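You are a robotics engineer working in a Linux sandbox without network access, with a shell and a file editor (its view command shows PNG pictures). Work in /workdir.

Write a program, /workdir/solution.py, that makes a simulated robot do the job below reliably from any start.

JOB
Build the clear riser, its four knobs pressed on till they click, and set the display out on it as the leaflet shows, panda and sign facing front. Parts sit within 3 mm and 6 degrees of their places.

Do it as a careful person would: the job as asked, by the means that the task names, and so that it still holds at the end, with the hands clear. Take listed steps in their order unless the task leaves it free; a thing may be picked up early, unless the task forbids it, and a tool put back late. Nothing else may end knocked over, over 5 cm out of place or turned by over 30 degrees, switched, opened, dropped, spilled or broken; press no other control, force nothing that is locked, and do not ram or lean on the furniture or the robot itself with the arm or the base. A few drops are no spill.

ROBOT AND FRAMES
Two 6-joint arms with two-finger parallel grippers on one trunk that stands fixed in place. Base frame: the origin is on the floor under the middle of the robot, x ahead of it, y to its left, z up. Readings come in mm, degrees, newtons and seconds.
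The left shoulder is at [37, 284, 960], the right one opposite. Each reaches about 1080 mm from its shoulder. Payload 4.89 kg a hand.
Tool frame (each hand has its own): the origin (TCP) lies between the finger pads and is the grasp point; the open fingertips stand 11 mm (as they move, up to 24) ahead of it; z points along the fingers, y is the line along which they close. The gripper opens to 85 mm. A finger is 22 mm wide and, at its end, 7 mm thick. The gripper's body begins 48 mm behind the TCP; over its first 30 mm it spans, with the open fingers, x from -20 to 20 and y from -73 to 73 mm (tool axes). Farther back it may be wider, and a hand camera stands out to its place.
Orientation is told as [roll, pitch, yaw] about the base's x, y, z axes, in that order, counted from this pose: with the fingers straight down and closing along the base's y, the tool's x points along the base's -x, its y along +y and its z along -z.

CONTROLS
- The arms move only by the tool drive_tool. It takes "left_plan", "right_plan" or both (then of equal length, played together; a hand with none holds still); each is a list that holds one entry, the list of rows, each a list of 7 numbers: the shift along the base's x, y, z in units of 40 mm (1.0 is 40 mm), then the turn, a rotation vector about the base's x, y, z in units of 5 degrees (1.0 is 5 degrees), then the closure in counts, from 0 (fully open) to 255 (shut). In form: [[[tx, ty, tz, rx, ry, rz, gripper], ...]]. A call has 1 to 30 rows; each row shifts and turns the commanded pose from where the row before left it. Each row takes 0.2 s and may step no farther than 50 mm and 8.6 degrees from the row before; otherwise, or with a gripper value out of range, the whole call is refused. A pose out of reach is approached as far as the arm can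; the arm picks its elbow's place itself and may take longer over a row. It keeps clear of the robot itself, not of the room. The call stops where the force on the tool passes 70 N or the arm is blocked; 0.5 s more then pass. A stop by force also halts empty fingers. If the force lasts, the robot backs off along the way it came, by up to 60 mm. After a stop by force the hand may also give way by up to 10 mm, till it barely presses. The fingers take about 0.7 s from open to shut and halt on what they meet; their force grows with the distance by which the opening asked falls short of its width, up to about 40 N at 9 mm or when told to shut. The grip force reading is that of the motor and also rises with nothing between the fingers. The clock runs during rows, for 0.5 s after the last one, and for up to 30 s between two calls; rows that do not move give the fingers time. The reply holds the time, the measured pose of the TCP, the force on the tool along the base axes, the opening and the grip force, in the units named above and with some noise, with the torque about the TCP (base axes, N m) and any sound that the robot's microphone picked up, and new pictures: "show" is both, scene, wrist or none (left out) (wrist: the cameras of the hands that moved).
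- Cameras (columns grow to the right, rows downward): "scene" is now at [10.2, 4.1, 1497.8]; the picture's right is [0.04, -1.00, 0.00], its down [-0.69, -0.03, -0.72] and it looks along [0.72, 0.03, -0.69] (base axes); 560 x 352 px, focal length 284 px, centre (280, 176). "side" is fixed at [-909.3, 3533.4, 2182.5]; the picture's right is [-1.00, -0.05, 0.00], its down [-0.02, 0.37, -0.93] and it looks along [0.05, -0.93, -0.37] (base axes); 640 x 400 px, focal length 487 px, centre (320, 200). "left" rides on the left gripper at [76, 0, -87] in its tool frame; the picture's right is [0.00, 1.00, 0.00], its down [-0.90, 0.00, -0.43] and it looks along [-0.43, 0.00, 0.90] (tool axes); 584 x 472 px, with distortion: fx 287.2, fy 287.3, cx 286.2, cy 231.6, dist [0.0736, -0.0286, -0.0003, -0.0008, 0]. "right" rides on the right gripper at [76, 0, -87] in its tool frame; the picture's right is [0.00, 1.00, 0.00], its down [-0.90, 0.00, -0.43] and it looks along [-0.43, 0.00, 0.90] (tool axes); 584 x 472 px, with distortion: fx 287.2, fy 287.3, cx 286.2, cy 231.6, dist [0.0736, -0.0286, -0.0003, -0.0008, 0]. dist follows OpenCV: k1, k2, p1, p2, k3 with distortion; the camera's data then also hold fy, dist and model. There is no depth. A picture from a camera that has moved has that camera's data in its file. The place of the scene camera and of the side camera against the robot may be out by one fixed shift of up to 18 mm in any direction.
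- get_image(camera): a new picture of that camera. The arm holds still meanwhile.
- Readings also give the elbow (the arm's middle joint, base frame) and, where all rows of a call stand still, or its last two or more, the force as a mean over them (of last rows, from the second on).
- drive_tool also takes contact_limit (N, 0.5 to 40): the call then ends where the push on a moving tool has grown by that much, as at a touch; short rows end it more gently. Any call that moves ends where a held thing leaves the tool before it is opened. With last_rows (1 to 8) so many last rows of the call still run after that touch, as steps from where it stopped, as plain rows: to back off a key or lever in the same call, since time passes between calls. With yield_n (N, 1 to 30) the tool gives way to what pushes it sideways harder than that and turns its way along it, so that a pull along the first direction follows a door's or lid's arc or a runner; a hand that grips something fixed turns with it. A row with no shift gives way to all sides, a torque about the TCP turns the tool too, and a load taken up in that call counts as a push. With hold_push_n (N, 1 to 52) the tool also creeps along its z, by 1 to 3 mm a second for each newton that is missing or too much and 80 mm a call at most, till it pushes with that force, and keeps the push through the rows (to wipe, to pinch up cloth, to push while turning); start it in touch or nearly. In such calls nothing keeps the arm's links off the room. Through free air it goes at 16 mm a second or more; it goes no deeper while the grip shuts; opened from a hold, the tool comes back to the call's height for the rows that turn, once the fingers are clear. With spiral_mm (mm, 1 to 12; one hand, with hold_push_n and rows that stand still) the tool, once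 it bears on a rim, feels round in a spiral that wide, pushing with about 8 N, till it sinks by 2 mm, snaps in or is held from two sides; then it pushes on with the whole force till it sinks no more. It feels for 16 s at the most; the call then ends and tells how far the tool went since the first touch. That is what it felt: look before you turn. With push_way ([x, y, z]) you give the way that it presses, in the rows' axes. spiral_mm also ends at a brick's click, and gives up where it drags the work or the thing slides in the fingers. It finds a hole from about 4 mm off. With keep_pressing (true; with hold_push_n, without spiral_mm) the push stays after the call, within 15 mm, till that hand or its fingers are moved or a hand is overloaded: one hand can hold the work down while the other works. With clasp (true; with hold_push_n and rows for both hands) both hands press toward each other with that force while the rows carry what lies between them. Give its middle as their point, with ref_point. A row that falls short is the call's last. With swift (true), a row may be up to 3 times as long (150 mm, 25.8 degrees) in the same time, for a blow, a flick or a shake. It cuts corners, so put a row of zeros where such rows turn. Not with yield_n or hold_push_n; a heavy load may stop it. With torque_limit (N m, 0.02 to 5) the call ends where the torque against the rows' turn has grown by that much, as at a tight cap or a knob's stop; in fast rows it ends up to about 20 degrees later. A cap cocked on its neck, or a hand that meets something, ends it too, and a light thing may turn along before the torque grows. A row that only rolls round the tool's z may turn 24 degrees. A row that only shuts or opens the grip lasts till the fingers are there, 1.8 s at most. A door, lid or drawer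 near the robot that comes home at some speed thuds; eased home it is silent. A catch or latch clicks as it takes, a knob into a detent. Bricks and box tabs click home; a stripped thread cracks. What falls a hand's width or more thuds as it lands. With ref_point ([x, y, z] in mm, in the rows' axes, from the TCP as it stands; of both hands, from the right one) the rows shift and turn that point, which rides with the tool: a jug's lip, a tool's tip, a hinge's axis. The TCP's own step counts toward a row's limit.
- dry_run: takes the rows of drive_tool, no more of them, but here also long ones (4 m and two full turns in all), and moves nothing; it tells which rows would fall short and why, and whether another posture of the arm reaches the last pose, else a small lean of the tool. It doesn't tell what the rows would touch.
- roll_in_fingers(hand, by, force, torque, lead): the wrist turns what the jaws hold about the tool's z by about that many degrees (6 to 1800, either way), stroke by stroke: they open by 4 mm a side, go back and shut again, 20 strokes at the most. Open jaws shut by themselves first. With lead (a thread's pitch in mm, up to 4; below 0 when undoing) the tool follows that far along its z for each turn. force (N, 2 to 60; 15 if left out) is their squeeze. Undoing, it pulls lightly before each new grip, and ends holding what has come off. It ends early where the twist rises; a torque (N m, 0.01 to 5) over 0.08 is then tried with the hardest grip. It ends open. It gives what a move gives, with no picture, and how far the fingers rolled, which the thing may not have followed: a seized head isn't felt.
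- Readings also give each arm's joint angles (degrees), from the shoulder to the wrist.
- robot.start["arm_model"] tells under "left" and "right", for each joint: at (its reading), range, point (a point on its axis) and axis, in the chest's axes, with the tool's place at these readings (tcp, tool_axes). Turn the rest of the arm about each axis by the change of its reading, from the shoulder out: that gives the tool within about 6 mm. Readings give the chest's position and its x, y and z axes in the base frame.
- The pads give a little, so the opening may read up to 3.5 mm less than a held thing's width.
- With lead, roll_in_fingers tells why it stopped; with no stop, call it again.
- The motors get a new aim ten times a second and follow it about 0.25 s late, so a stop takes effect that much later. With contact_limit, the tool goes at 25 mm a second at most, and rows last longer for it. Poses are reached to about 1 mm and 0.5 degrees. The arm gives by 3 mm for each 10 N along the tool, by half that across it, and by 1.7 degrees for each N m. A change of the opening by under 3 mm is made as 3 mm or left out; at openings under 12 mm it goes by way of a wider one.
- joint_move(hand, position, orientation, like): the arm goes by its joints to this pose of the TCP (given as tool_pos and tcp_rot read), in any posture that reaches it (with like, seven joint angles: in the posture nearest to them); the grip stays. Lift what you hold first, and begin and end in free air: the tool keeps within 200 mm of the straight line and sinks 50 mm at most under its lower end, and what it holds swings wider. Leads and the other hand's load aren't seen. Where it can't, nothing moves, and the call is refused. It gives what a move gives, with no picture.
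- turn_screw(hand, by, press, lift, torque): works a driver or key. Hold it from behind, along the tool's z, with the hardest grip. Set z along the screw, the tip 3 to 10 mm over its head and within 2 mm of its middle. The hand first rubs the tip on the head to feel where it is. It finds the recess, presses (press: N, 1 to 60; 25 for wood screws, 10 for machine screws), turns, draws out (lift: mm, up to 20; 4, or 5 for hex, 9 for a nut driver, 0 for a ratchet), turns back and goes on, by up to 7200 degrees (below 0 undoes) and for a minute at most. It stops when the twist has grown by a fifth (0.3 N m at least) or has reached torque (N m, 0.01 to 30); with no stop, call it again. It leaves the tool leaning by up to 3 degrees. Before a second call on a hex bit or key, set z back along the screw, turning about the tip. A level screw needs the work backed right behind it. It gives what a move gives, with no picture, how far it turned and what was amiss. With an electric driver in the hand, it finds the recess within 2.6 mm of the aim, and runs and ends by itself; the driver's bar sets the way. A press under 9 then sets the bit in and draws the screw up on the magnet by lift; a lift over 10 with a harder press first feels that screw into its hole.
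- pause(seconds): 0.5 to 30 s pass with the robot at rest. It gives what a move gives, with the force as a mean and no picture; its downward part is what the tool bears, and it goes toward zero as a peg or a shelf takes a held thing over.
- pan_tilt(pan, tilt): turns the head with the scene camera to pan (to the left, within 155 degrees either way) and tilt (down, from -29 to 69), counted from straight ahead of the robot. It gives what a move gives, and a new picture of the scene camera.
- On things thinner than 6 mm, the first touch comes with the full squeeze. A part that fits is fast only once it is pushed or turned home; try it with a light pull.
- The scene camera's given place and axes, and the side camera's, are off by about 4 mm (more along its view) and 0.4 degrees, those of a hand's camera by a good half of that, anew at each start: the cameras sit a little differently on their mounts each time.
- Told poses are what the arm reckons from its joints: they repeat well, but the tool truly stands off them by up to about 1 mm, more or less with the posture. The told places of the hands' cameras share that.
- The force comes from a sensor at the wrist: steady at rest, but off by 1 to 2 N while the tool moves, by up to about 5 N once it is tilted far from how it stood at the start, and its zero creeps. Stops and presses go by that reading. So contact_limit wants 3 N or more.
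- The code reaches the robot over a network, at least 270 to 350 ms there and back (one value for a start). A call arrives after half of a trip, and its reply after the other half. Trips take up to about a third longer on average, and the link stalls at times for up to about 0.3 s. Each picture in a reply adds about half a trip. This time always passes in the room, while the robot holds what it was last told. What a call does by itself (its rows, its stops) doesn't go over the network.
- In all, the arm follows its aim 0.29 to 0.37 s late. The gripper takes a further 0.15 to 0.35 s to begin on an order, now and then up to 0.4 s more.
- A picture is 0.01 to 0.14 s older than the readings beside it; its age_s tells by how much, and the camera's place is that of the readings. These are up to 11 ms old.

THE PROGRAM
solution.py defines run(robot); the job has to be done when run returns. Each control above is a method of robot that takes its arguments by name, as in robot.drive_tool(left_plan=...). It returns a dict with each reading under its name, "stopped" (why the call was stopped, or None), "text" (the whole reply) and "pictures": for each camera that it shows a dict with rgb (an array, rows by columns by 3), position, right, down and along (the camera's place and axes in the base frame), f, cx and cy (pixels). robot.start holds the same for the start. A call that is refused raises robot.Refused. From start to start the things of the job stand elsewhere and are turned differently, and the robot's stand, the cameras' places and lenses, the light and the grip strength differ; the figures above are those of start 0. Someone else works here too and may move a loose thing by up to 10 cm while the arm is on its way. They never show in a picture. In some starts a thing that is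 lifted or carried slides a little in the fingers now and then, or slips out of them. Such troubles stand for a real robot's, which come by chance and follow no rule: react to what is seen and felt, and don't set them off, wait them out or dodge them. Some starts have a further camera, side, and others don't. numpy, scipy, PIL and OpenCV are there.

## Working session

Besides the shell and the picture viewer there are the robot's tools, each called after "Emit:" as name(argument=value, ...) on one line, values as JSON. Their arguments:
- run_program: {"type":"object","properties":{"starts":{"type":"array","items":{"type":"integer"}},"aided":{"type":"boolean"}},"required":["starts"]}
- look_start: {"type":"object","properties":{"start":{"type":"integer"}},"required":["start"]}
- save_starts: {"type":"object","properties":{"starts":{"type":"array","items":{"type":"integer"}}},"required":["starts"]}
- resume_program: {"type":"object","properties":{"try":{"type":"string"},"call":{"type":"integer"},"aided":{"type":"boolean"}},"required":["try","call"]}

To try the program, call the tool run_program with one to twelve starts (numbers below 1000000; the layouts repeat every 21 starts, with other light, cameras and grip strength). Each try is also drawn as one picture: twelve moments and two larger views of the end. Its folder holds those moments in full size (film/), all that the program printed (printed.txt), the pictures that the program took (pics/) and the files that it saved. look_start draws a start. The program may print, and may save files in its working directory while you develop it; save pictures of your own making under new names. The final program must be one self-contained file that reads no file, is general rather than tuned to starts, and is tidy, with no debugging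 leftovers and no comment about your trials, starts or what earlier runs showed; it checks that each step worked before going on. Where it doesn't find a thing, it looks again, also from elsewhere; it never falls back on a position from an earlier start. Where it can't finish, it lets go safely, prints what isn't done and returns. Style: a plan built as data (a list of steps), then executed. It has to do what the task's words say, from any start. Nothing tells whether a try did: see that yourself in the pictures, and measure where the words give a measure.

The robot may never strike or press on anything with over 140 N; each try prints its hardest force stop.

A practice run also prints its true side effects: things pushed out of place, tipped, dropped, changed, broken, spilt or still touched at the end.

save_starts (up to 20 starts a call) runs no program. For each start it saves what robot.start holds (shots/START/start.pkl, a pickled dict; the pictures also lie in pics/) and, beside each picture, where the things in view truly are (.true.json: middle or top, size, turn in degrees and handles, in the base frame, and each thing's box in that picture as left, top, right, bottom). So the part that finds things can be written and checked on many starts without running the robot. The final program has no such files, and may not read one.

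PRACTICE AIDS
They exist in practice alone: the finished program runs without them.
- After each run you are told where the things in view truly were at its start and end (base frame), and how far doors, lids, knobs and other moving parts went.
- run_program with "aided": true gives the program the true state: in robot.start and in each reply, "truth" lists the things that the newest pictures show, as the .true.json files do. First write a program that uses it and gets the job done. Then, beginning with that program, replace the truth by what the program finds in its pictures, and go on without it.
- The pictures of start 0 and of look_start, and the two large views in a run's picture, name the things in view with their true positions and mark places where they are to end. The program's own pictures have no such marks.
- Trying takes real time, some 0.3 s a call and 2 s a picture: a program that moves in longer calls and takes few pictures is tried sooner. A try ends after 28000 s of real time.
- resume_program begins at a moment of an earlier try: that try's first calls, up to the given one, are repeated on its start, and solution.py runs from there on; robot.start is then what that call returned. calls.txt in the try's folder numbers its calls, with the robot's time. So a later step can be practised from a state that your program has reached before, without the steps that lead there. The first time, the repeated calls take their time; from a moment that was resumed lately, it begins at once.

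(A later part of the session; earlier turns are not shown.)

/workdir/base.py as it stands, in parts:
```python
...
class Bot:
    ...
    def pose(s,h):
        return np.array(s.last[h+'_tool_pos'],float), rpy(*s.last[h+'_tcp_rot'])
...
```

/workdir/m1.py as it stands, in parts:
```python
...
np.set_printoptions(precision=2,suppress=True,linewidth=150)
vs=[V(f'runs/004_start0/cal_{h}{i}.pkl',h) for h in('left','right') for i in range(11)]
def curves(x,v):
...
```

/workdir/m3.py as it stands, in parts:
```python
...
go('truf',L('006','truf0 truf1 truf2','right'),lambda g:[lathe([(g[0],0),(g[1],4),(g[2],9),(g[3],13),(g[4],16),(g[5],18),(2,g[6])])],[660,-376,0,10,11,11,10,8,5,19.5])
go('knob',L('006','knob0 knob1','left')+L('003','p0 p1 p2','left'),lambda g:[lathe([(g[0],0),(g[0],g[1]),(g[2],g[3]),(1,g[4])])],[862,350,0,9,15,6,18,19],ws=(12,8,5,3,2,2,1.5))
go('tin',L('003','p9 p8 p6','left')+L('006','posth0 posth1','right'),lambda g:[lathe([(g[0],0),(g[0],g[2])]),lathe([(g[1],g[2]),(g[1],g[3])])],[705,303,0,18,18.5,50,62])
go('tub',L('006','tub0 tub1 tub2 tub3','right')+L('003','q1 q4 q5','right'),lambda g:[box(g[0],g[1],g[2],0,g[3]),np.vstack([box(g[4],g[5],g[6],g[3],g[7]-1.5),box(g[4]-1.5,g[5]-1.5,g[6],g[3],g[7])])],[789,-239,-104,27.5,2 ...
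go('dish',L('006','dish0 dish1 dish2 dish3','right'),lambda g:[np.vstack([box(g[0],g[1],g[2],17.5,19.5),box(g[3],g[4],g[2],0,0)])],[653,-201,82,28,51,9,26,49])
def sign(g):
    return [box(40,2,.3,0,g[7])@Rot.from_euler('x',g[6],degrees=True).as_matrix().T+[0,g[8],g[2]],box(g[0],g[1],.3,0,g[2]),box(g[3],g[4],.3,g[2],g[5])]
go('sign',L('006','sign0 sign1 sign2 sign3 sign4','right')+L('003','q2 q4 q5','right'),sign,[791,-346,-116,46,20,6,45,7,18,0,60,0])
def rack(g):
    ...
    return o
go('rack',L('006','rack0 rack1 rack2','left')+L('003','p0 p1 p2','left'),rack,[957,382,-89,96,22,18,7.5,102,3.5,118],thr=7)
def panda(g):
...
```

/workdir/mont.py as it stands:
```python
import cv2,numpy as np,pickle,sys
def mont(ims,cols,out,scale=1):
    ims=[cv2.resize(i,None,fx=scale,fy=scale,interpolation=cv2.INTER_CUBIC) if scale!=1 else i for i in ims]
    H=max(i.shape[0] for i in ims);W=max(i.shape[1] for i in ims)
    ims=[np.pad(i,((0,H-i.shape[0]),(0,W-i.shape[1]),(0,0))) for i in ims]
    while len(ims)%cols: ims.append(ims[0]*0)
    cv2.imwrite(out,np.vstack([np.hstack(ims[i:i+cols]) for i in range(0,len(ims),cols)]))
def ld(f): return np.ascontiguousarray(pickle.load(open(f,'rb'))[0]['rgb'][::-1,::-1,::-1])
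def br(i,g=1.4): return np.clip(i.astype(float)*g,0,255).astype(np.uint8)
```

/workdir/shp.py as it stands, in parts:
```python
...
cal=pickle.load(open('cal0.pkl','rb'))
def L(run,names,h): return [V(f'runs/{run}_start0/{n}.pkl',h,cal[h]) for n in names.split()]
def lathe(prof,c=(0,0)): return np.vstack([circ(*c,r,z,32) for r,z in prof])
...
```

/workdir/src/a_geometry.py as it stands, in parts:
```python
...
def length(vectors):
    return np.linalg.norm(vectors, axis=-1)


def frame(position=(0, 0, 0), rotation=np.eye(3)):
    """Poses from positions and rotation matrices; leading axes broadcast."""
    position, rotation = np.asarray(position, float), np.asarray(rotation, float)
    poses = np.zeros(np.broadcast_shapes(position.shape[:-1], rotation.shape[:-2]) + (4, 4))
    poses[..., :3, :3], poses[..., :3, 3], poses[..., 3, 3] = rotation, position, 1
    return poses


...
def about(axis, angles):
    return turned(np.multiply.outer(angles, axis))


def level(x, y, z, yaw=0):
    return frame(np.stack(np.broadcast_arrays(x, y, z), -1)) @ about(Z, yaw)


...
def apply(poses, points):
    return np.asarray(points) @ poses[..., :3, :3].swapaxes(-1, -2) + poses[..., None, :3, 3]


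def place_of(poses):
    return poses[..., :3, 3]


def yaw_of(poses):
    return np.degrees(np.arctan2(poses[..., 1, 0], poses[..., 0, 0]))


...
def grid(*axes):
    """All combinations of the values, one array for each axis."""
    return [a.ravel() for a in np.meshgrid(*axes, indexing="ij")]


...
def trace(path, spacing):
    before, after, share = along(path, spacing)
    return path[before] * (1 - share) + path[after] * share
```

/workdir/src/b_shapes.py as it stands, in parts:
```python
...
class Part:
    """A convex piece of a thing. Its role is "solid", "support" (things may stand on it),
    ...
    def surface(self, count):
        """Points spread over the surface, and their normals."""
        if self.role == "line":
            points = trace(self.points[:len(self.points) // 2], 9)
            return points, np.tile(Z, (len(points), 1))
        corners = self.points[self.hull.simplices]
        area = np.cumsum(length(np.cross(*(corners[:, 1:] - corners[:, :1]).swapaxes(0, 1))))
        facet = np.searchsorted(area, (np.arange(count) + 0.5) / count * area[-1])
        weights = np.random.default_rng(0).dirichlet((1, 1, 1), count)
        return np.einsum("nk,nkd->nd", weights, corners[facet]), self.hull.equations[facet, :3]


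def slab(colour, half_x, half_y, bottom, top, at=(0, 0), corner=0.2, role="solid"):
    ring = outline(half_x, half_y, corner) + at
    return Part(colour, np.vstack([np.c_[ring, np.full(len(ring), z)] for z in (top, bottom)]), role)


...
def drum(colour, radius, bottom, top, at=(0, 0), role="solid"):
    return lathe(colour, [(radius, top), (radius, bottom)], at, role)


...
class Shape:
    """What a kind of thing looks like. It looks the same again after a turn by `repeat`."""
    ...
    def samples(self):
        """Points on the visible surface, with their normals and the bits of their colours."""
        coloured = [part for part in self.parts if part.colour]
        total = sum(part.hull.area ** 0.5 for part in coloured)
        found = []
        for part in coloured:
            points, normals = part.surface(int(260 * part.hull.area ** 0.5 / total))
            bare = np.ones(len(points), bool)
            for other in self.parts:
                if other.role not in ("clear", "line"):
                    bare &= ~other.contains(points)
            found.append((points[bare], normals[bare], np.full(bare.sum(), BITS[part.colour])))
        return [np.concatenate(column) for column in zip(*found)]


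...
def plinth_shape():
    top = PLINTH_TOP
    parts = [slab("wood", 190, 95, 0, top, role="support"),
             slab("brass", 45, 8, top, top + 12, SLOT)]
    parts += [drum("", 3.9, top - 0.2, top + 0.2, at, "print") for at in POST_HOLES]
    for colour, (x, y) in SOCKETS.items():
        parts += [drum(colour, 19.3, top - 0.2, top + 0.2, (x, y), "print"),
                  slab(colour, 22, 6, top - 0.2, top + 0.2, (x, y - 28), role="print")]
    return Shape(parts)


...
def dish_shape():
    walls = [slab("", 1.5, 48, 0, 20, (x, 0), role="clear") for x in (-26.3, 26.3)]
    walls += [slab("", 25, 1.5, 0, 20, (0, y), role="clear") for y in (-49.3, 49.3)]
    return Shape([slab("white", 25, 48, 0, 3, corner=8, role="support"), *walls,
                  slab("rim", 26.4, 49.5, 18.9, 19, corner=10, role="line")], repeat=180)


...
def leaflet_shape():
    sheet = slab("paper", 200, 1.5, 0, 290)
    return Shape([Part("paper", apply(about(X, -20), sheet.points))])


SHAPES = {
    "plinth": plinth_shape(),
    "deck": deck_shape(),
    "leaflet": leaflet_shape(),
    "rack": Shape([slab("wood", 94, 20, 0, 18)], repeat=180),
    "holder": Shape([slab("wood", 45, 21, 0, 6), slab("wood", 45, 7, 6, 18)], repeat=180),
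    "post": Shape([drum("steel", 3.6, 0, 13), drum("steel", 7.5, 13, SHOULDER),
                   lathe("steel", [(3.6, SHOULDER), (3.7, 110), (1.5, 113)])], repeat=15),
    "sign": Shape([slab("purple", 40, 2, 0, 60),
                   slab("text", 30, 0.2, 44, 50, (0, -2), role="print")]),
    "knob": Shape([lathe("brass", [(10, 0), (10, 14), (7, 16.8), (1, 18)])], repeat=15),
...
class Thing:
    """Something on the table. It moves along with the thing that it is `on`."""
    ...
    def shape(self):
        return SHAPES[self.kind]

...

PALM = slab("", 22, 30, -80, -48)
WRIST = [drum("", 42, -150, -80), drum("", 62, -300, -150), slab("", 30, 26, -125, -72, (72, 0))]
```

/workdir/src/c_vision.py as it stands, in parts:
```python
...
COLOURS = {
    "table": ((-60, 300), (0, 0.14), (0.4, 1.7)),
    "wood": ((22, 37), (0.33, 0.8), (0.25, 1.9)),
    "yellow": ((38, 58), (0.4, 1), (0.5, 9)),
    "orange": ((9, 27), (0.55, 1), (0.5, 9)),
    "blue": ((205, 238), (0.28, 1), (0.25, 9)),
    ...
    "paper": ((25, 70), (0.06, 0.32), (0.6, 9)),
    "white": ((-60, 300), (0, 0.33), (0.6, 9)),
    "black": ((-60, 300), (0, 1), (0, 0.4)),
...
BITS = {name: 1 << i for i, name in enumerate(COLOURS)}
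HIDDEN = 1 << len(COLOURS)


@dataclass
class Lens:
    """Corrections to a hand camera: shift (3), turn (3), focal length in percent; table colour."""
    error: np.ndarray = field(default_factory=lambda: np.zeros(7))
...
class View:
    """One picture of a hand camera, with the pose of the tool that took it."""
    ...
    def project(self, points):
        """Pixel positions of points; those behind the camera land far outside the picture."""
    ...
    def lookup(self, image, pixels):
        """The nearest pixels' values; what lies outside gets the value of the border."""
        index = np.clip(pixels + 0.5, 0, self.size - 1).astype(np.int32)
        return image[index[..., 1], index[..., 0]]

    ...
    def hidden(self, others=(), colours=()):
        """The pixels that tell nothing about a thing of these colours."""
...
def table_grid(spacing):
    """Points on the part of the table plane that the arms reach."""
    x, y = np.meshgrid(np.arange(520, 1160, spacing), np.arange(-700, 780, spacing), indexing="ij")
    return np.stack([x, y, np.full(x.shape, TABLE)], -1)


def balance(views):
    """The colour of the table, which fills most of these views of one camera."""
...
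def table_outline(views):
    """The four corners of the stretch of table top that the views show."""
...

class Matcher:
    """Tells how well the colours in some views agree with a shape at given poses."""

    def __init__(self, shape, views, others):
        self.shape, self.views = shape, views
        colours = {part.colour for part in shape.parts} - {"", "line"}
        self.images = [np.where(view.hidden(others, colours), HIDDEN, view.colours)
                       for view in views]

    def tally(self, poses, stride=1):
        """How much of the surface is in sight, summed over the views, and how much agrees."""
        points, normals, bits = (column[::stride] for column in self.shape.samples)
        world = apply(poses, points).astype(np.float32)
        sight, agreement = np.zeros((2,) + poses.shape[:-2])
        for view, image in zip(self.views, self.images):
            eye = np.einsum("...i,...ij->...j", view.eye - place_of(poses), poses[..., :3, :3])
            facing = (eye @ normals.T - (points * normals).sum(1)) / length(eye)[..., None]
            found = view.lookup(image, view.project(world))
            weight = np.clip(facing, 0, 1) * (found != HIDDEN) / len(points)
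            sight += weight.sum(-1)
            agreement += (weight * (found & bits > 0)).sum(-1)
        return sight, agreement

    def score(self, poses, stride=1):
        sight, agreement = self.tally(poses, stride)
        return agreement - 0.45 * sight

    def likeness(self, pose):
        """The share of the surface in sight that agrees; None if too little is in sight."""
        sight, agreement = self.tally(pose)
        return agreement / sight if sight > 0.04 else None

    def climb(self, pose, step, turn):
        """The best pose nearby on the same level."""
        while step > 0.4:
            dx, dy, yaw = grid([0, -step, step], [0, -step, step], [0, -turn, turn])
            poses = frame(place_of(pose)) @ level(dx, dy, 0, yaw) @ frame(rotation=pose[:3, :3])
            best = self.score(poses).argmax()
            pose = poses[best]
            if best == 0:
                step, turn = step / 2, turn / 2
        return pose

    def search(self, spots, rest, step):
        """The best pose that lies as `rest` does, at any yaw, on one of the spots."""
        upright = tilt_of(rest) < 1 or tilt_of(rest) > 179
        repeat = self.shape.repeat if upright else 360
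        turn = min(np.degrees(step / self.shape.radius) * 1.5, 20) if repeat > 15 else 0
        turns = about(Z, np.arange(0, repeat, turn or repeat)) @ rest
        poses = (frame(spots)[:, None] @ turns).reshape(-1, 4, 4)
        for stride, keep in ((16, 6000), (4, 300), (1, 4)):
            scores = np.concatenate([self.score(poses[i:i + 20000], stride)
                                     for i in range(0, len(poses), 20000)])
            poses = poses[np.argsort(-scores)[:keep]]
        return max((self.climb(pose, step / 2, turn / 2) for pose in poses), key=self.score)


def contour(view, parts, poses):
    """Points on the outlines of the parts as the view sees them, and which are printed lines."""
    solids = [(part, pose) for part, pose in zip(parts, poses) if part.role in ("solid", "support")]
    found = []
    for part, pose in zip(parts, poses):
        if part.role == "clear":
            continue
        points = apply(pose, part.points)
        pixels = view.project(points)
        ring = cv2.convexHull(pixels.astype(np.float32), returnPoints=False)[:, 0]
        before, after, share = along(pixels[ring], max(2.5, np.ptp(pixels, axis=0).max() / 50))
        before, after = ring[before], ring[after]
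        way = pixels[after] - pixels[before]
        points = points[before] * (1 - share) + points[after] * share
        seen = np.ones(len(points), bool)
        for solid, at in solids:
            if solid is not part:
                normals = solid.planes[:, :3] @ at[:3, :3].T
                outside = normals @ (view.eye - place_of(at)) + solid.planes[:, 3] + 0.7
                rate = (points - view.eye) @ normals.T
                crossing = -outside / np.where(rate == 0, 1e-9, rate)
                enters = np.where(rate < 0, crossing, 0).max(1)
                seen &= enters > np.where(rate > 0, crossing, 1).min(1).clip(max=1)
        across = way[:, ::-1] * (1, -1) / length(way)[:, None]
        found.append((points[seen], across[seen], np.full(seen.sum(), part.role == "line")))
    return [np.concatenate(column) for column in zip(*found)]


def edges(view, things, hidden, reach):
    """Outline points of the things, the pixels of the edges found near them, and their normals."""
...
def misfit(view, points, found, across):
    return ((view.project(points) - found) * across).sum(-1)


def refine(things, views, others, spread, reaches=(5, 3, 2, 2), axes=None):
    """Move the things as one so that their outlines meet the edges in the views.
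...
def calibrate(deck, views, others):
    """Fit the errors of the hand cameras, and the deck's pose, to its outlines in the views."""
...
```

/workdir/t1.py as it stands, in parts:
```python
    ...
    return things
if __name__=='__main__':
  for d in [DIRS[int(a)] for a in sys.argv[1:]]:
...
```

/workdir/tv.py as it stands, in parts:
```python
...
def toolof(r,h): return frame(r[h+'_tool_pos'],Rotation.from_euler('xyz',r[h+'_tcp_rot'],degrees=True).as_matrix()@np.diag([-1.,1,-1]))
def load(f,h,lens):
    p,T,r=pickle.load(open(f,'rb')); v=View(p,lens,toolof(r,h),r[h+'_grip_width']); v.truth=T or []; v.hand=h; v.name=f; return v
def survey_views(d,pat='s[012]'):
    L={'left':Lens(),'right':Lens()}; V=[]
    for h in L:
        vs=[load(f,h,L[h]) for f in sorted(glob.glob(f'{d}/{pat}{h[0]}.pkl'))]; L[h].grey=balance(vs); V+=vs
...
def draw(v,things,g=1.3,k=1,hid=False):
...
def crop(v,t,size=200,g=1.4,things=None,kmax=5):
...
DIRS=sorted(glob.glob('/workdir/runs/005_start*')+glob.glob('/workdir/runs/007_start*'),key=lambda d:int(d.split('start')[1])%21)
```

View /workdir/v/a.png

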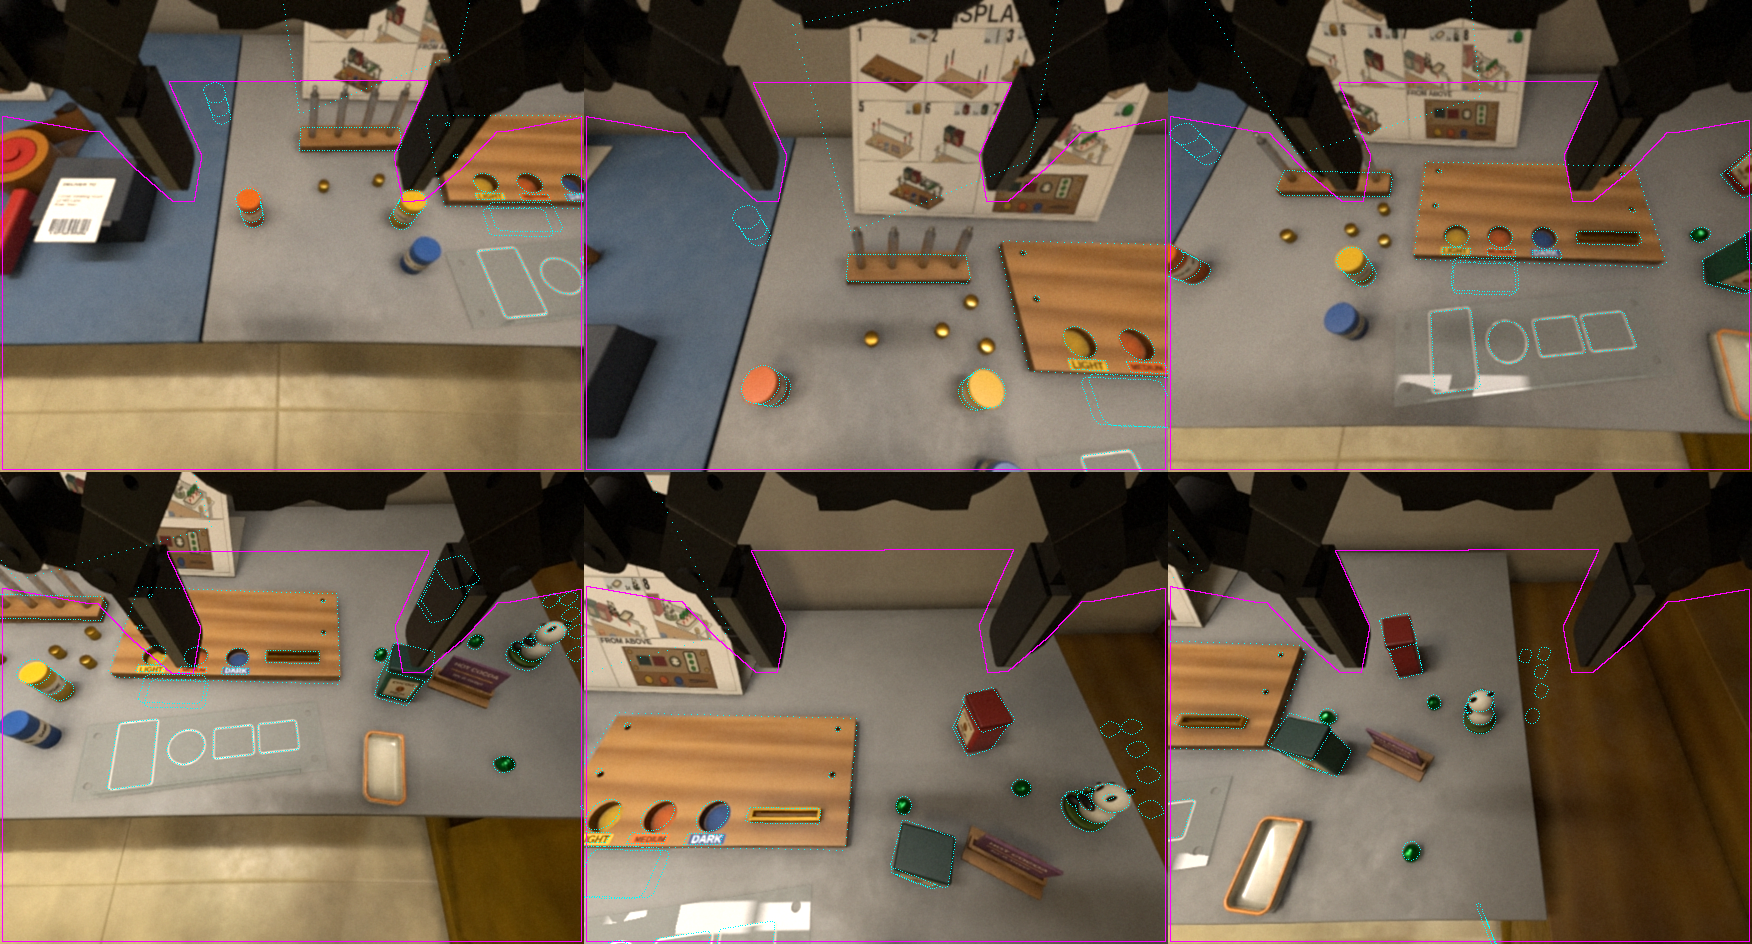

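```bash
cd /workdir && cat > t2.py <<'E'
from tv import *
import glob
# calibrate on run 004 (same start 0)
L={'left':Lens(),'right':Lens()}
for h in L: L[h].grey=balance([load(f,h,L[h]) for f in glob.glob(f'runs/005_start0/s?{h[0]}.pkl')])
V=[load(f'runs/004_start0/cal_{h}{i}.pkl',h,L[h]) for h in L for i in range(11)]
deck=Thing('deck',level(687,62,740,97)); t0=time.time(); e=calibrate(deck,V,[]); print(e,time.time()-t0,deck.pose[:3,3],yaw_of(deck.pose),L['left'].error.round(2).tolist(),L['right'].error.round(2).tolist())
pickle.dump({h:(L[h].error,L[h].grey) for h in L},open('cal0b.pkl','wb'))
def LV(run,names,h): return [load(f'runs/{run}_start0/{n}.pkl',h,L[h]) for n in names.split()]
A=[]
def shapefit(name,vs,make,x,reaches=(6,4,3,2,2),sig=4,others=(),n=6):
    x=np.array(x,float); x0=x.copy()
    for reach in reaches:
        def build(x):
            SHAPES['tmp']=Shape(make(x[3:])); return Thing('tmp',level(x[0],x[1],740,x[2]))
        t=build(x); obs=[]
        for v in vs:
            P,F,N=edges(v,[t],v.hidden(others),reach)
            # express points as weights on vertices via finite differences of support along normal
            obs.append((P,F,N))
        base=apply(t.pose,t.shape.points)
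        W=[]
        for P,F,N in obs:
            w=[]
            for p in P:
                best=None
                o=0
                for part in t.shape.parts:
                    B=base[o:o+len(part.points)]; d=B-p; n_=length(d)+1e-9; u=d/n_[:,None]; c=u@u.T; 
                    i,j=np.unravel_index(c.argmin(),c.shape); q=c[i,j] if n_.min()>1e-4 else -2
                    if n_.min()<=1e-4: i=j=n_.argmin()
                    if best is None or q<best[0]: best=(q,o+i,o+j,n_[j]/(n_[i]+n_[j]))
                    o+=len(B)
                w.append(best[1:])
            W.append(np.array(w).reshape(-1,3))
        def res(x):
            t=build(x); B=apply(t.pose,t.shape.points)
            return np.concatenate([misfit(v,B[w[:,0].astype(int)]*w[:,2:]+B[w[:,1].astype(int)]*(1-w[:,2:]),F,N) for v,w,(P,F,N) in zip(vs,W,obs)]+[(x-x0)/sig*.3])
        r=least_squares(res,x,loss='cauchy',f_scale=reach/4,max_nfev=15); x=r.x
    t=build(x); print(name,x,round(np.median(abs(r.fun)),2),len(r.fun)); A.extend(crop(v,t) for v in vs[:n])
if __name__=='__main__':
  shapefit('leaflet',LV('005','s1l s2l s0l','left')+LV('005','s1r s0r','right')+LV('003','leaf2 leaf3 leaf6 leaf7','left'),lambda g:[Part('paper',apply(about(X,-g[2]),slab('',g[0],1,0,g[1]).points))],[1075,255,-92,205,290,15],reaches=(30,20,12,6,3,2),sig=30)
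  shapefit('rack',LV('006','rack0 rack1 rack2','left')+LV('003','p0 p1 p2','left')+LV('005','s1l s2l s0l','left'),lambda g:[slab('',g[0],g[1],0,g[2])]+[p for k in range(4) for p in(drum('',7.5,g[2],g[3],(48*k-72,0)),drum('',3.6,g[3],116,(48*k-72,0)))],[957,382,-89,94,20,18,103])
  shapefit('sign',LV('006','sign0 sign1 sign2 sign3 sign4','right')+LV('003','q2 q4 q5','right'),lambda g:[Part('',apply(frame((0,g[7],6))@about(X,g[6]),slab('',40,2,0,60).points)),slab('',g[0],g[1],0,g[2]),slab('',g[3],g[4],g[2],g[5])],[791,-346,-116,45,21,6,45,7,18,0,0],reaches=(4,3,2,2))
  shapefit('dish',LV('006','dish0 dish1 dish2 dish3','right')+LV('005','s0r s2r','right'),lambda g:[slab('rim',g[0],g[1],g[3]-.1,g[3],corner=g[2],role='line')],[653,-201,82,26.4,49.5,10,19],reaches=(4,3,2,2))
  pl=lambda g:[slab('wood',190,95,0,g[0],role='support'),slab('brass',g[1],g[2],20,g[3],SLOT)]+[drum('',3.9,g[0]-.2,g[0]+.2,a,'print') for a in POST_HOLES]+[p for x,y in SOCKETS.values() for p in(drum('',g[4],g[0]-.2,g[0]+.2,(x,y),'print'),slab('',g[5],g[6],g[0]-.2,g[0]+.2,(x,y-g[7]),role='print'))]
  shapefit('plinth',LV('005','s1l s2l s0l','left')+LV('005','s1r s0r s2r','right'),pl,[903,40,-91,20,45,8,32,19.3,22,6,28],reaches=(4,3,2,2))
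  mont(A,6,'v/a.png')
E
python t2.py
```

```text
Traceback (most recent call last):
  File "/workdir/t2.py", line 6, in <module>
    V=[load(f'runs/004_start0/cal_{h}{i}.pkl',h,L[h]) for h in L for i in range(11)]
       ~~~~^^^^^^^^^^^^^^^^^^^^^^^^^^^^^^^^^^^^^^^^^^
  File "/workdir/tv.py", line 8, in load
    p,T,r=pickle.load(open(f,'rb')); v=View(p,lens,toolof(r,h),r[h+'_grip_width']); v.truth=T or []; v.hand=h; v.name=f; return v
                                                   ~~~~~~^^^^^
  File "/workdir/tv.py", line 6, in toolof
    def toolof(r,h): return frame(r[h+'_tool_pos'],Rotation.from_euler('xyz',r[h+'_tcp_rot'],degrees=True).as_matrix()@np.diag([-1.,1,-1]))
                                  ~^^^^^^^^^^^^^^^
KeyError: 'left_tool_pos'
```

View /workdir/v/a.png

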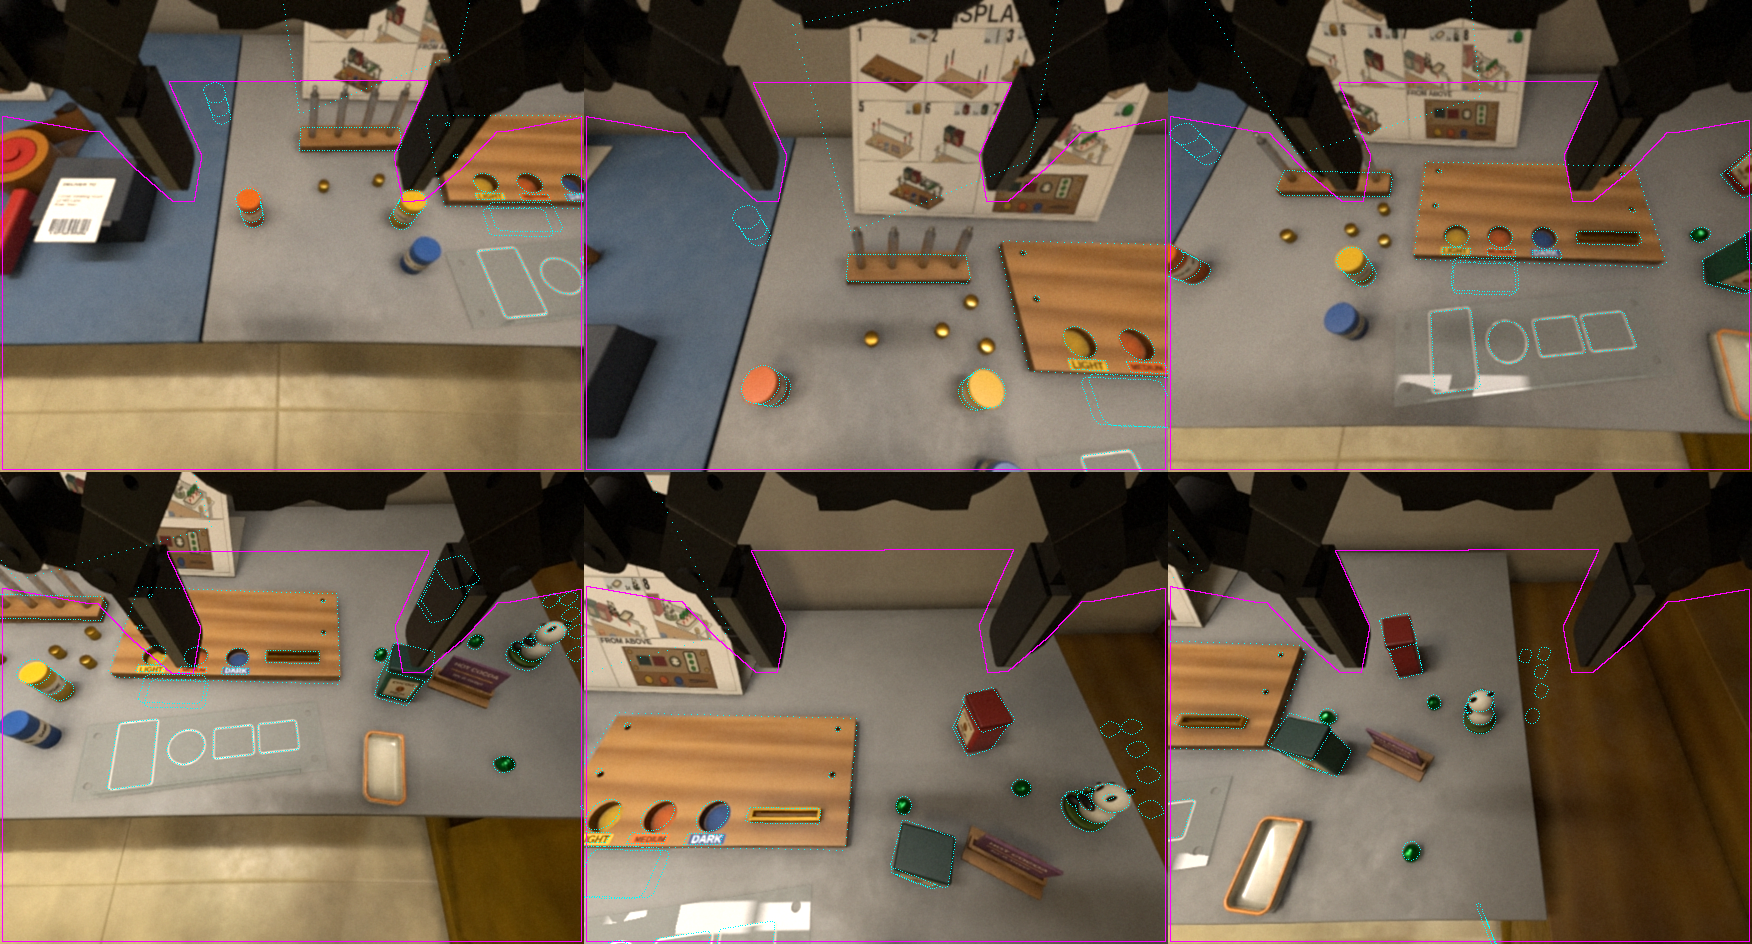

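```bash
cd /workdir && python - <<'E'
s=open('tv.py').read()
s=s.replace("""p,T,r=pickle.load(open(f,'rb')); v=View(p,lens,toolof(r,h),r[h+'_grip_width']);""","""p,T,r=pickle.load(open(f,'rb'))
    if h+'_tool_pos' in r: v=View(p,lens,toolof(r,h),r[h+'_grip_width'])
    else:
        v=View(p,lens,None,85); v.tool=v.told@inverse(frame((76,0,-87),np.array([[0,1,0],[-.903,0,-.4295],[-.4295,0,.903]]).T))
   """)
open('tv.py','w').write(s)
E
python t2.py
```

```text
0.18900060317463493 1.336639404296875 [686.7  64.6 740. ] 96.6003621203459 [-1.27, -1.75, 1.6, 0.02, 0.14, -0.24, -0.16] [1.69, 2.05, 1.46, 0.42, 0.25, 0.37, -0.91]
leaflet [1063.1  260.7  -92.3  212.   303.7   29.4] 0.36 309
rack [956.  381.8 -89.2  95.   24.8  17.6 102.5] 0.26 3221
sign [ 790.5 -345.9 -116.3   45.3   21.7    5.8   45.2    8.    16.9   -0.1    0.4] 0.42 1567
dish [ 653.3 -201.2   82.5   26.5   49.4   11.1   20.2] 0.24 573
plinth [901.2  39.9 -91.   20.5  44.6   6.4  32.8  19.2  21.9   7.5  27.6] 0.37 1418
```

View /workdir/v/a.png

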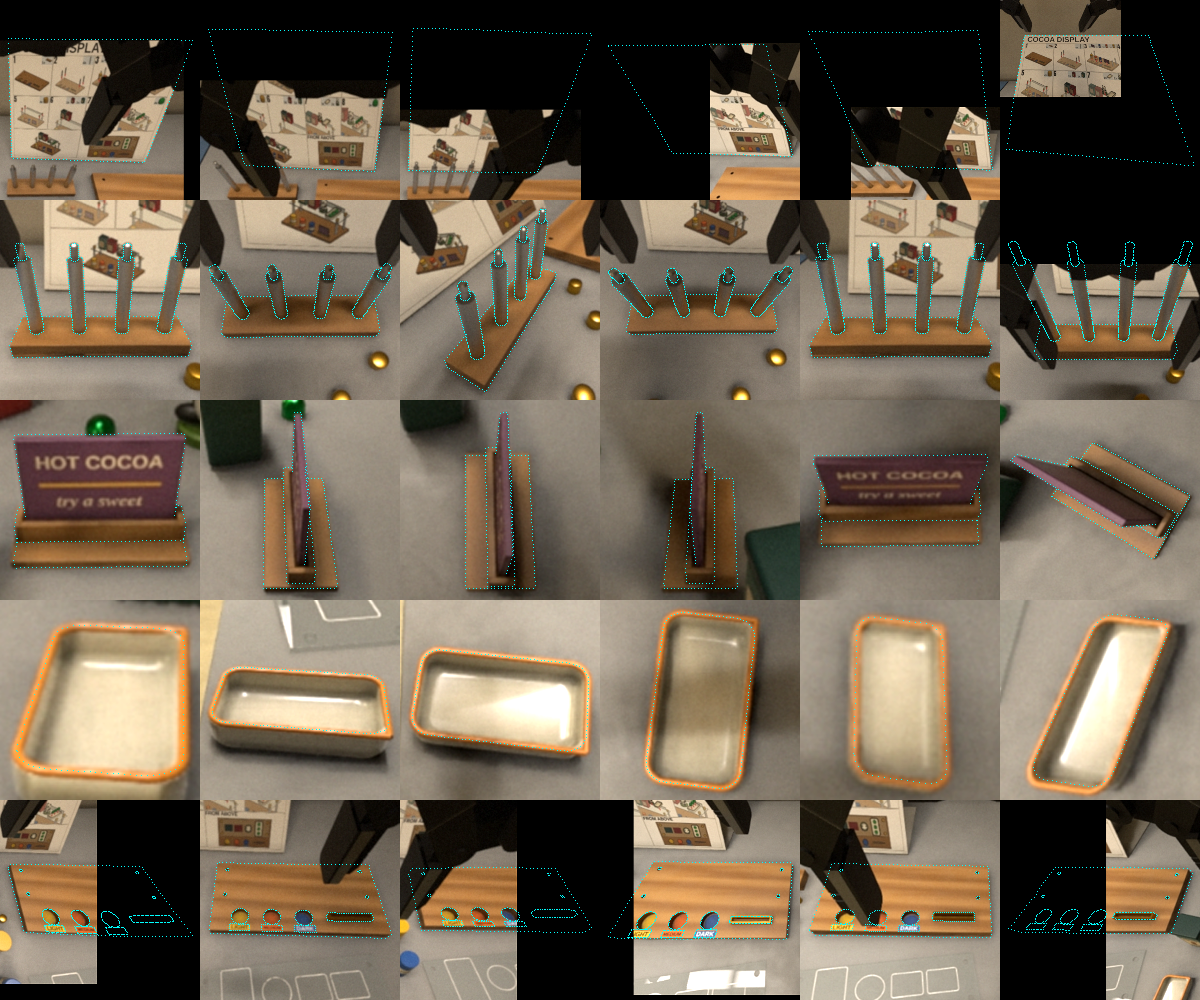

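```bash
cd /workdir && python - <<'E'
s=open('src/b_shapes.py').read()
s=s.replace('''            points = trace(self.points[:len(self.points) // 2], 9)
''','''            ring = self.points[:len(self.points) // 2]
            points = trace(ring, length(ring - np.roll(ring, 1, 0)).sum() / count)
''')
s=s.replace('np.full(bare.sum(), BITS[part.colour])','np.full(bare.sum(), bits_of(part))')
s=s.replace('slab(colour, 22, 6, top - 0.2, top + 0.2, (x, y - 28)','slab(colour, 22, 7.4, top - 0.2, top + 0.2, (x, y - 27.5)')
s=s.replace('slab("brass", 45, 8, top','slab("brass", 44.6, 7, top')
s=s.replace('''[slab("white", 25, 48, 0, 3, corner=8, role="support"), *walls,
                  slab("rim", 26.4, 49.5, 18.9, 19, corner=10, role="line")]''','''[slab("rim", 26.5, 49.4, 19.7, 19.8, corner=11, role="line"), *walls,
                  slab("paper glare", 20, 43, 0, 3, corner=8, role="floor")]''')
s=s.replace('''slab("paper", 200, 1.5, 0, 290)
    return Shape([Part("paper", apply(about(X, -20), sheet.points))])''','''slab("", 212, 1, 0, 304)
    return Shape([Part("paper drawing", apply(about(X, -29.5), sheet.points))])''')
s=s.replace('slab("wood", 94, 20, 0, 18)','slab("wood", 95, 25, 0, 18)').replace('slab("wood", 45, 21, 0, 6), slab("wood", 45, 7, 6, 18)','slab("wood", 45, 22, 0, 6), slab("wood", 45, 7.5, 6, 17)')
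s=s.replace('''Shape([slab("purple", 40, 2, 0, 60),
                   slab("text", 30, 0.2, 44, 50, (0, -2), role="print")])''','''Shape([slab("purple", 40, 2, 0, 60),
                   slab("purple text", 34, 0.2, 14, 52, (0, -2), role="print")])''')
s=s.replace('"paper drawing"','"paper"')
s=s.replace('''PALM = slab("", 22, 30, -80, -48)''','''PALM = slab("", 22, 30, -80, -54)''')
open('src/b_shapes.py','w').write(s)
s=open('src/c_vision.py').read()
s=s.replace('''    "white": (''','''    "glare": ((-60, 300), (0, 0.2), (1.5, 9)),
    "white": (''')
s=s.replace('''HIDDEN = 1 << len(COLOURS)
''','''HIDDEN = 1 << len(COLOURS)


def bits_of(part):
    return sum(BITS[name] for name in part.colour.split())
''')
a=s.index('class Matcher'); b=s.index('def contour')
s=s[:a]+'''class Matcher:
    """Tells how well the colours in some views agree with a shape that lies as `rest` does.

    The surface has to show its colours, and a ring on the ground around it other ones."""

    def __init__(self, shape, rest, views, others, ring=True):
        self.shape, self.rest, self.views = shape, rest, views
        colours = {part.colour for part in shape.parts} - {"", "line"}
        self.images = [np.where(view.hidden(others, colours), HIDDEN, view.colours)
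                       for view in views]
        points, normals, bits = shape.samples
        samples = [(apply(rest, points), normals @ rest[:3, :3].T, bits, np.ones(len(bits), bool))]
        if ring:
            body = apply(rest, shape.points)
            corners = body[ConvexHull(body[:, :2]).vertices] * (1, 1, 0)
            points = trace(corners, length(corners - np.roll(corners, 1, 0)).sum() / 60)
            outward = np.cross(np.roll(points, -1, 0) - np.roll(points, 1, 0), Z)
            outward /= length(outward)[:, None]
            gap = 5 + shape.radius / 25
            samples.append((points + gap * outward, outward + Z * gap / body[:, 2].max(),
                            np.full(len(points), bits_of(shape.parts[0])),
                            np.zeros(len(points), bool)))
        self.samples = [np.concatenate(column) for column in zip(*samples)]

    def tally(self, poses, stride=1):
        """Summed over the views: how much is in sight and how much of that disagrees,
        each for the surface and for the ring."""
        points, normals, bits, surface = (column[::stride] for column in self.samples)
        world = apply(poses, points).astype(np.float32)
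        groups = np.c_[surface, ~surface] / len(points)
        sight, wrong = np.zeros((2,) + poses.shape[:-2] + (2,))
        for view, image in zip(self.views, self.images):
            eye = np.einsum("...i,...ij->...j", view.eye - place_of(poses), poses[..., :3, :3])
            facing = (eye @ normals.T - (points * normals).sum(1)) / length(eye)[..., None]
            found = view.lookup(image, view.project(world))
            weight = np.where(surface, np.clip(facing, 0, 1), facing > 0) * (found != HIDDEN)
            sight += weight @ groups
            wrong += (weight * ((found & bits > 0) != surface)) @ groups
        return sight, wrong

    def score(self, poses, stride=1):
        sight, wrong = self.tally(poses, stride)
        return 0.6 * sight[..., 0] - wrong[..., 0] - 1.5 * wrong[..., 1]

    def likeness(self, pose):
        """The share of the surface that agrees, less what the ring speaks against it;
        None if too little is in sight."""
        sight, wrong = self.tally(pose)
        return 1 - (wrong[0] + wrong[1]) / sight[0] if sight[0] > 0.03 else None

    def climb(self, pose, step, turn):
        """The best pose nearby on the same level."""
        while step > 0.4:
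            dx, dy, yaw = grid([0, -step, step], [0, -step, step], np.unique([0, -turn, turn]))
            poses = np.vstack([pose[None], pose @ level(dx, dy, 0, yaw)])
            best = self.score(poses).round(9).argmax()
            pose = poses[best]
            if best == 0:
                step, turn = step / 2, turn / 2
        return pose

    def search(self, spots, allowed, step):
        """The best pose, at any yaw, on a grid of spots; None if the colour is nowhere."""
        main = self.shape.parts[0]
        height = apply(self.rest, main.points)[:, 2].mean()
        hits = sum(view.lookup(image, view.project(spots + height * Z)) & bits_of(main) > 0
                   for view, image in zip(self.views, self.images))
        hits = cv2.blur(hits * allowed * 1.0, (int(self.shape.radius / step) * 2 + 1,) * 2)
        spots = spots[allowed & (hits > 0.25 * hits.max())]
        if len(spots) == 0:
            return None
        repeat = self.shape.repeat if abs(self.rest[2, 2]) > 0.99 else 360
        turn = min(np.degrees(step / self.shape.radius) * 1.5, 20) if repeat > 15 else 0
        poses = frame(spots)[:, None] @ about(Z, np.arange(0, repeat, turn or repeat))
        poses = poses.reshape(-1, 4, 4)
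        for stride, keep in ((13, 4000), (3, 300), (1, 4)):
            scores = np.concatenate([self.score(poses[i:i + 5000], stride)
                                     for i in range(0, len(poses), 5000)])
            poses = poses[np.argsort(-scores)[:keep]]
        return max((self.climb(pose, step / 2, turn / 2) for pose in poses), key=self.score)


'''+s[b:]
s=s.replace('if part.role == "clear":\n            continue','if part.role in ("clear", "floor"):\n            continue')
open('src/c_vision.py','w').write(s)
E
cat > t1.py <<'E'
from tv import *
def find_all(V):
    things=[]; tab=table_outline(V)
    def find(kind):
        sh=SHAPES[kind]; m=Matcher(sh,frame(z0.get(kind,0)*Z),V,things,ring=kind not in('deck',)); step=float(np.clip(sh.radius/5,4,16)) if kind!='deck' else 5
        spots=table_grid(step); lo,hi=tab.min(0),tab.max(0)
        ok=((spots[...,:2]>lo)&(spots[...,:2]<hi)).all(-1)
        p=m.search(spots,ok,step)
        if p is None: return
        t=Thing(kind,p@m.rest); l=m.likeness(p); s=m.tally(p)[0][0]; t.coarse=t.pose
        t.info=(l or 0,s,0)
        if (l or 0)>.3:
            n=refine([t],V,things,[5,5,0,0,0,8 if sh.repeat>15 else 0],(5,3,2,2) if kind!='leaflet' else (12,6,3,2)); t.info=(l,s,n); things.append(t)
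        return t
    z0={'sign':6}; out=[]
    for k in ['leaflet','plinth','deck','rack','red tub','green tub','yellow tin','orange tin','blue tin','sign','panda','dish']+['truffle']*4+['knob']*5:
        t0=time.time(); t=find(k)
        if t: t.dt=time.time()-t0; out.append(t)
    return things,out
if __name__=='__main__':
  from collections import defaultdict
  S=defaultdict(list); IM=[]
  for d in [DIRS[int(a)] for a in sys.argv[1:]] or DIRS:
    V,L=survey_views(d); 
    T={(t['name'],tuple(t['centre'])):t for v in V for t in v.truth}.values()
    things,out=find_all(V); cnt=defaultdict(int); msg=[]
    for t in out:
        cnt[t.kind]+=1
        extra=cnt[t.kind]>{'knob':4,'truffle':3}.get(t.kind,1)
        c=[o for o in T if o['name'].split()[-1]==t.kind.split()[-1]]; e=(0,0)
        if c and t.kind!='knob':
            o=min(c,key=lambda o:length(o['centre'][:2]-t.pose[:2,3])); e=(length(t.pose[:2,3]-o['centre'][:2]),abs((yaw_of(t.pose)-o['yaw']+t.shape.repeat/2)%t.shape.repeat-t.shape.repeat/2)*(t.shape.repeat>15))
        S[t.kind+'+'*extra].append((*t.info,t.dt,*e))
        if not extra and(e[0]>9 or e[1]>8 or t.info[0]<.5): msg.append('%s %s like %.2f e %.0f %.0f'%(t.kind,t.pose[:2,3].round(),t.info[0],*e))
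    print(d[-7:],table_outline(V).round().min(0),len(things),msg,flush=True); IM.append(draw(V[1],things))
  np.set_printoptions(precision=2)
  for k,a in S.items(): a=np.array(a); print('%-11s'%k,len(a),'like',a[:,0].min().round(2),a[:,0].max().round(2),'sight',a[:,1].min().round(2),'n',a[:,2].min(),'t',a[:,3].mean().round(1),'err',a[:,4:].max(0))
  mont(IM,6,'v/a.png',.5)
  mont([draw(v,things,hid=True) for v in V],3,'v/b.png')
E
time python t1.py
```

```text
_start0 [ 589. -544.] 19 ['dish [ 896. -103.] like 0.65 e 262 85', 'knob [837. 276.] like 0.48 e 0 0']
start22 [ 592. -538.] 19 ['dish [ 812. -112.] like 0.74 e 139 90']
_start2 [ 592. -643.] 19 ['dish [835.  89.] like 0.72 e 445 85', 'knob [854. 180.] like 0.49 e 0 0']
start24 [ 589. -640.] 19 ['dish [809.  96.] like 0.72 e 442 3', 'knob [771. 199.] like 0.47 e 0 0', 'knob [767. 313.] like 0.47 e 0 0']
start25 [ 595. -439.] 18 ['dish [807. 283.] like 0.78 e 405 79', 'knob [735. 415.] like 0.46 e 0 0', 'knob [799. 421.] like 0.43 e 0 0']
start26 [ 592. -640.] 19 ['dish [ 812. -199.] like 0.73 e 263 17', 'knob [796. 198.] like 0.46 e 0 0', 'knob [836. 399.] like 0.46 e 0 0']
start27 [ 592. -589.] 19 ['green tub [ 845. -504.] like 0.86 e 4 8', 'sign [ 707. -397.] like 0.49 e 0 0', 'dish [ 825. -175.] like 0.72 e 215 34']
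start28 [ 589. -538.] 19 ['red tub [ 655. -419.] like 0.48 e 1 0', 'dish [ 793. -158.] like 0.72 e 299 4']
start29 [ 589. -541.] 19 ['sign [ 694. -374.] like 0.55 e 10 1', 'dish [807. 179.] like 0.73 e 431 81', 'knob [771. 420.] like 0.49 e 0 0']
_start9 [ 592. -439.] 18 ['blue tin [765. 701.] like 0.83 e 181 0', 'dish [798. 295.] like 0.76 e 428 73']
start31 [ 592. -637.] 19 ['sign [ 762. -440.] like 0.54 e 6 8', 'dish [ 817. -176.] like 0.73 e 167 79']
start32 [ 589. -538.] 19 ['green tub [1010. -378.] like 0.76 e 5 19', 'dish [850. -98.] like 0.76 e 125 80', 'knob [866. 297.] like 0.47 e 0 0']
start33 [ 592. -538.] 18 ['sign [ 695. -336.] like 0.59 e 14 1', 'dish [ 848. -138.] like 0.76 e 232 3']
start13 [ 589. -538.] 19 ['sign [ 649. -340.] like 0.59 e 4 178', 'dish [ 858. -177.] like 0.67 e 189 72']
start35 [ 592. -538.] 19 ['sign [ 677. -344.] like 0.52 e 13 8', 'dish [ 861. -103.] like 0.64 e 184 83', 'knob [798. 276.] like 0.48 e 0 0']
start36 [ 589. -541.] 19 ['dish [ 806. -103.] like 0.73 e 154 34']
start16 [ 589. -541.] 19 ['dish [835. -71.] like 0.63 e 354 43']
start18 [ 589. -436.] 18 ['green tub [885. -67.] like 0.79 e 5 15', 'dish [848. 126.] like 0.63 e 317 43']
leaflet     18 like 0.7 0.77 sight 0.48 n 90.0 t 0.9 err [0. 0.]
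plinth      18 like 0.73 0.85 sight 1.0 n 539.0 t 0.8 err [7.5  0.85]
rack        18 like 0.87 0.92 sight 0.77 n 123.0 t 0.3 err [0. 0.]
red tub     18 like 0.48 0.95 sight 0.17 n 97.0 t 0.2 err [4.72 2.7 ]
green tub   18 like 0.52 0.9 sight 0.34 n 80.0 t 0.2 err [ 6.13 18.98]
yellow tin  18 like 0.71 0.99 sight 0.25 n 87.0 t 0.1 err [4.19 0.  ]
orange tin  18 like 0.63 0.93 sight 0.22 n 76.0 t 0.1 err [5.44 0.  ]
blue tin    18 like 0.77 0.96 sight 0.3 n 19.0 t 0.1 err [181.19   0.  ]
sign        18 like 0.49 0.78 sight 0.09 n 62.0 t 0.3 err [ 14.48 178.23]
panda       18 like 0.51 0.66 sight 0.38 n 15.0 t 0.5 err [0. 0.]
dish        18 like 0.63 0.78 sight 1.23 n 43.0 t 0.4 err [445.41  89.56]
truffle     53 like 0.62 0.81 sight 0.18 n 18.0 t 0.1 err [5.86 0.  ]
knob        72 like 0.43 0.83 sight 0.16 n 4.0 t 0.1 err [0. 0.]
knob+       18 like 0.22 0.92 sight 0.05 n 0.0 t 0.2 err [0. 0.]
truffle+    1 like 0.0 0.0 sight 0.0 n 0.0 t 0.1 err [3.16 0.  ]
real	1m40.283s
user	2m3.096s
sys	0m3.016s
```

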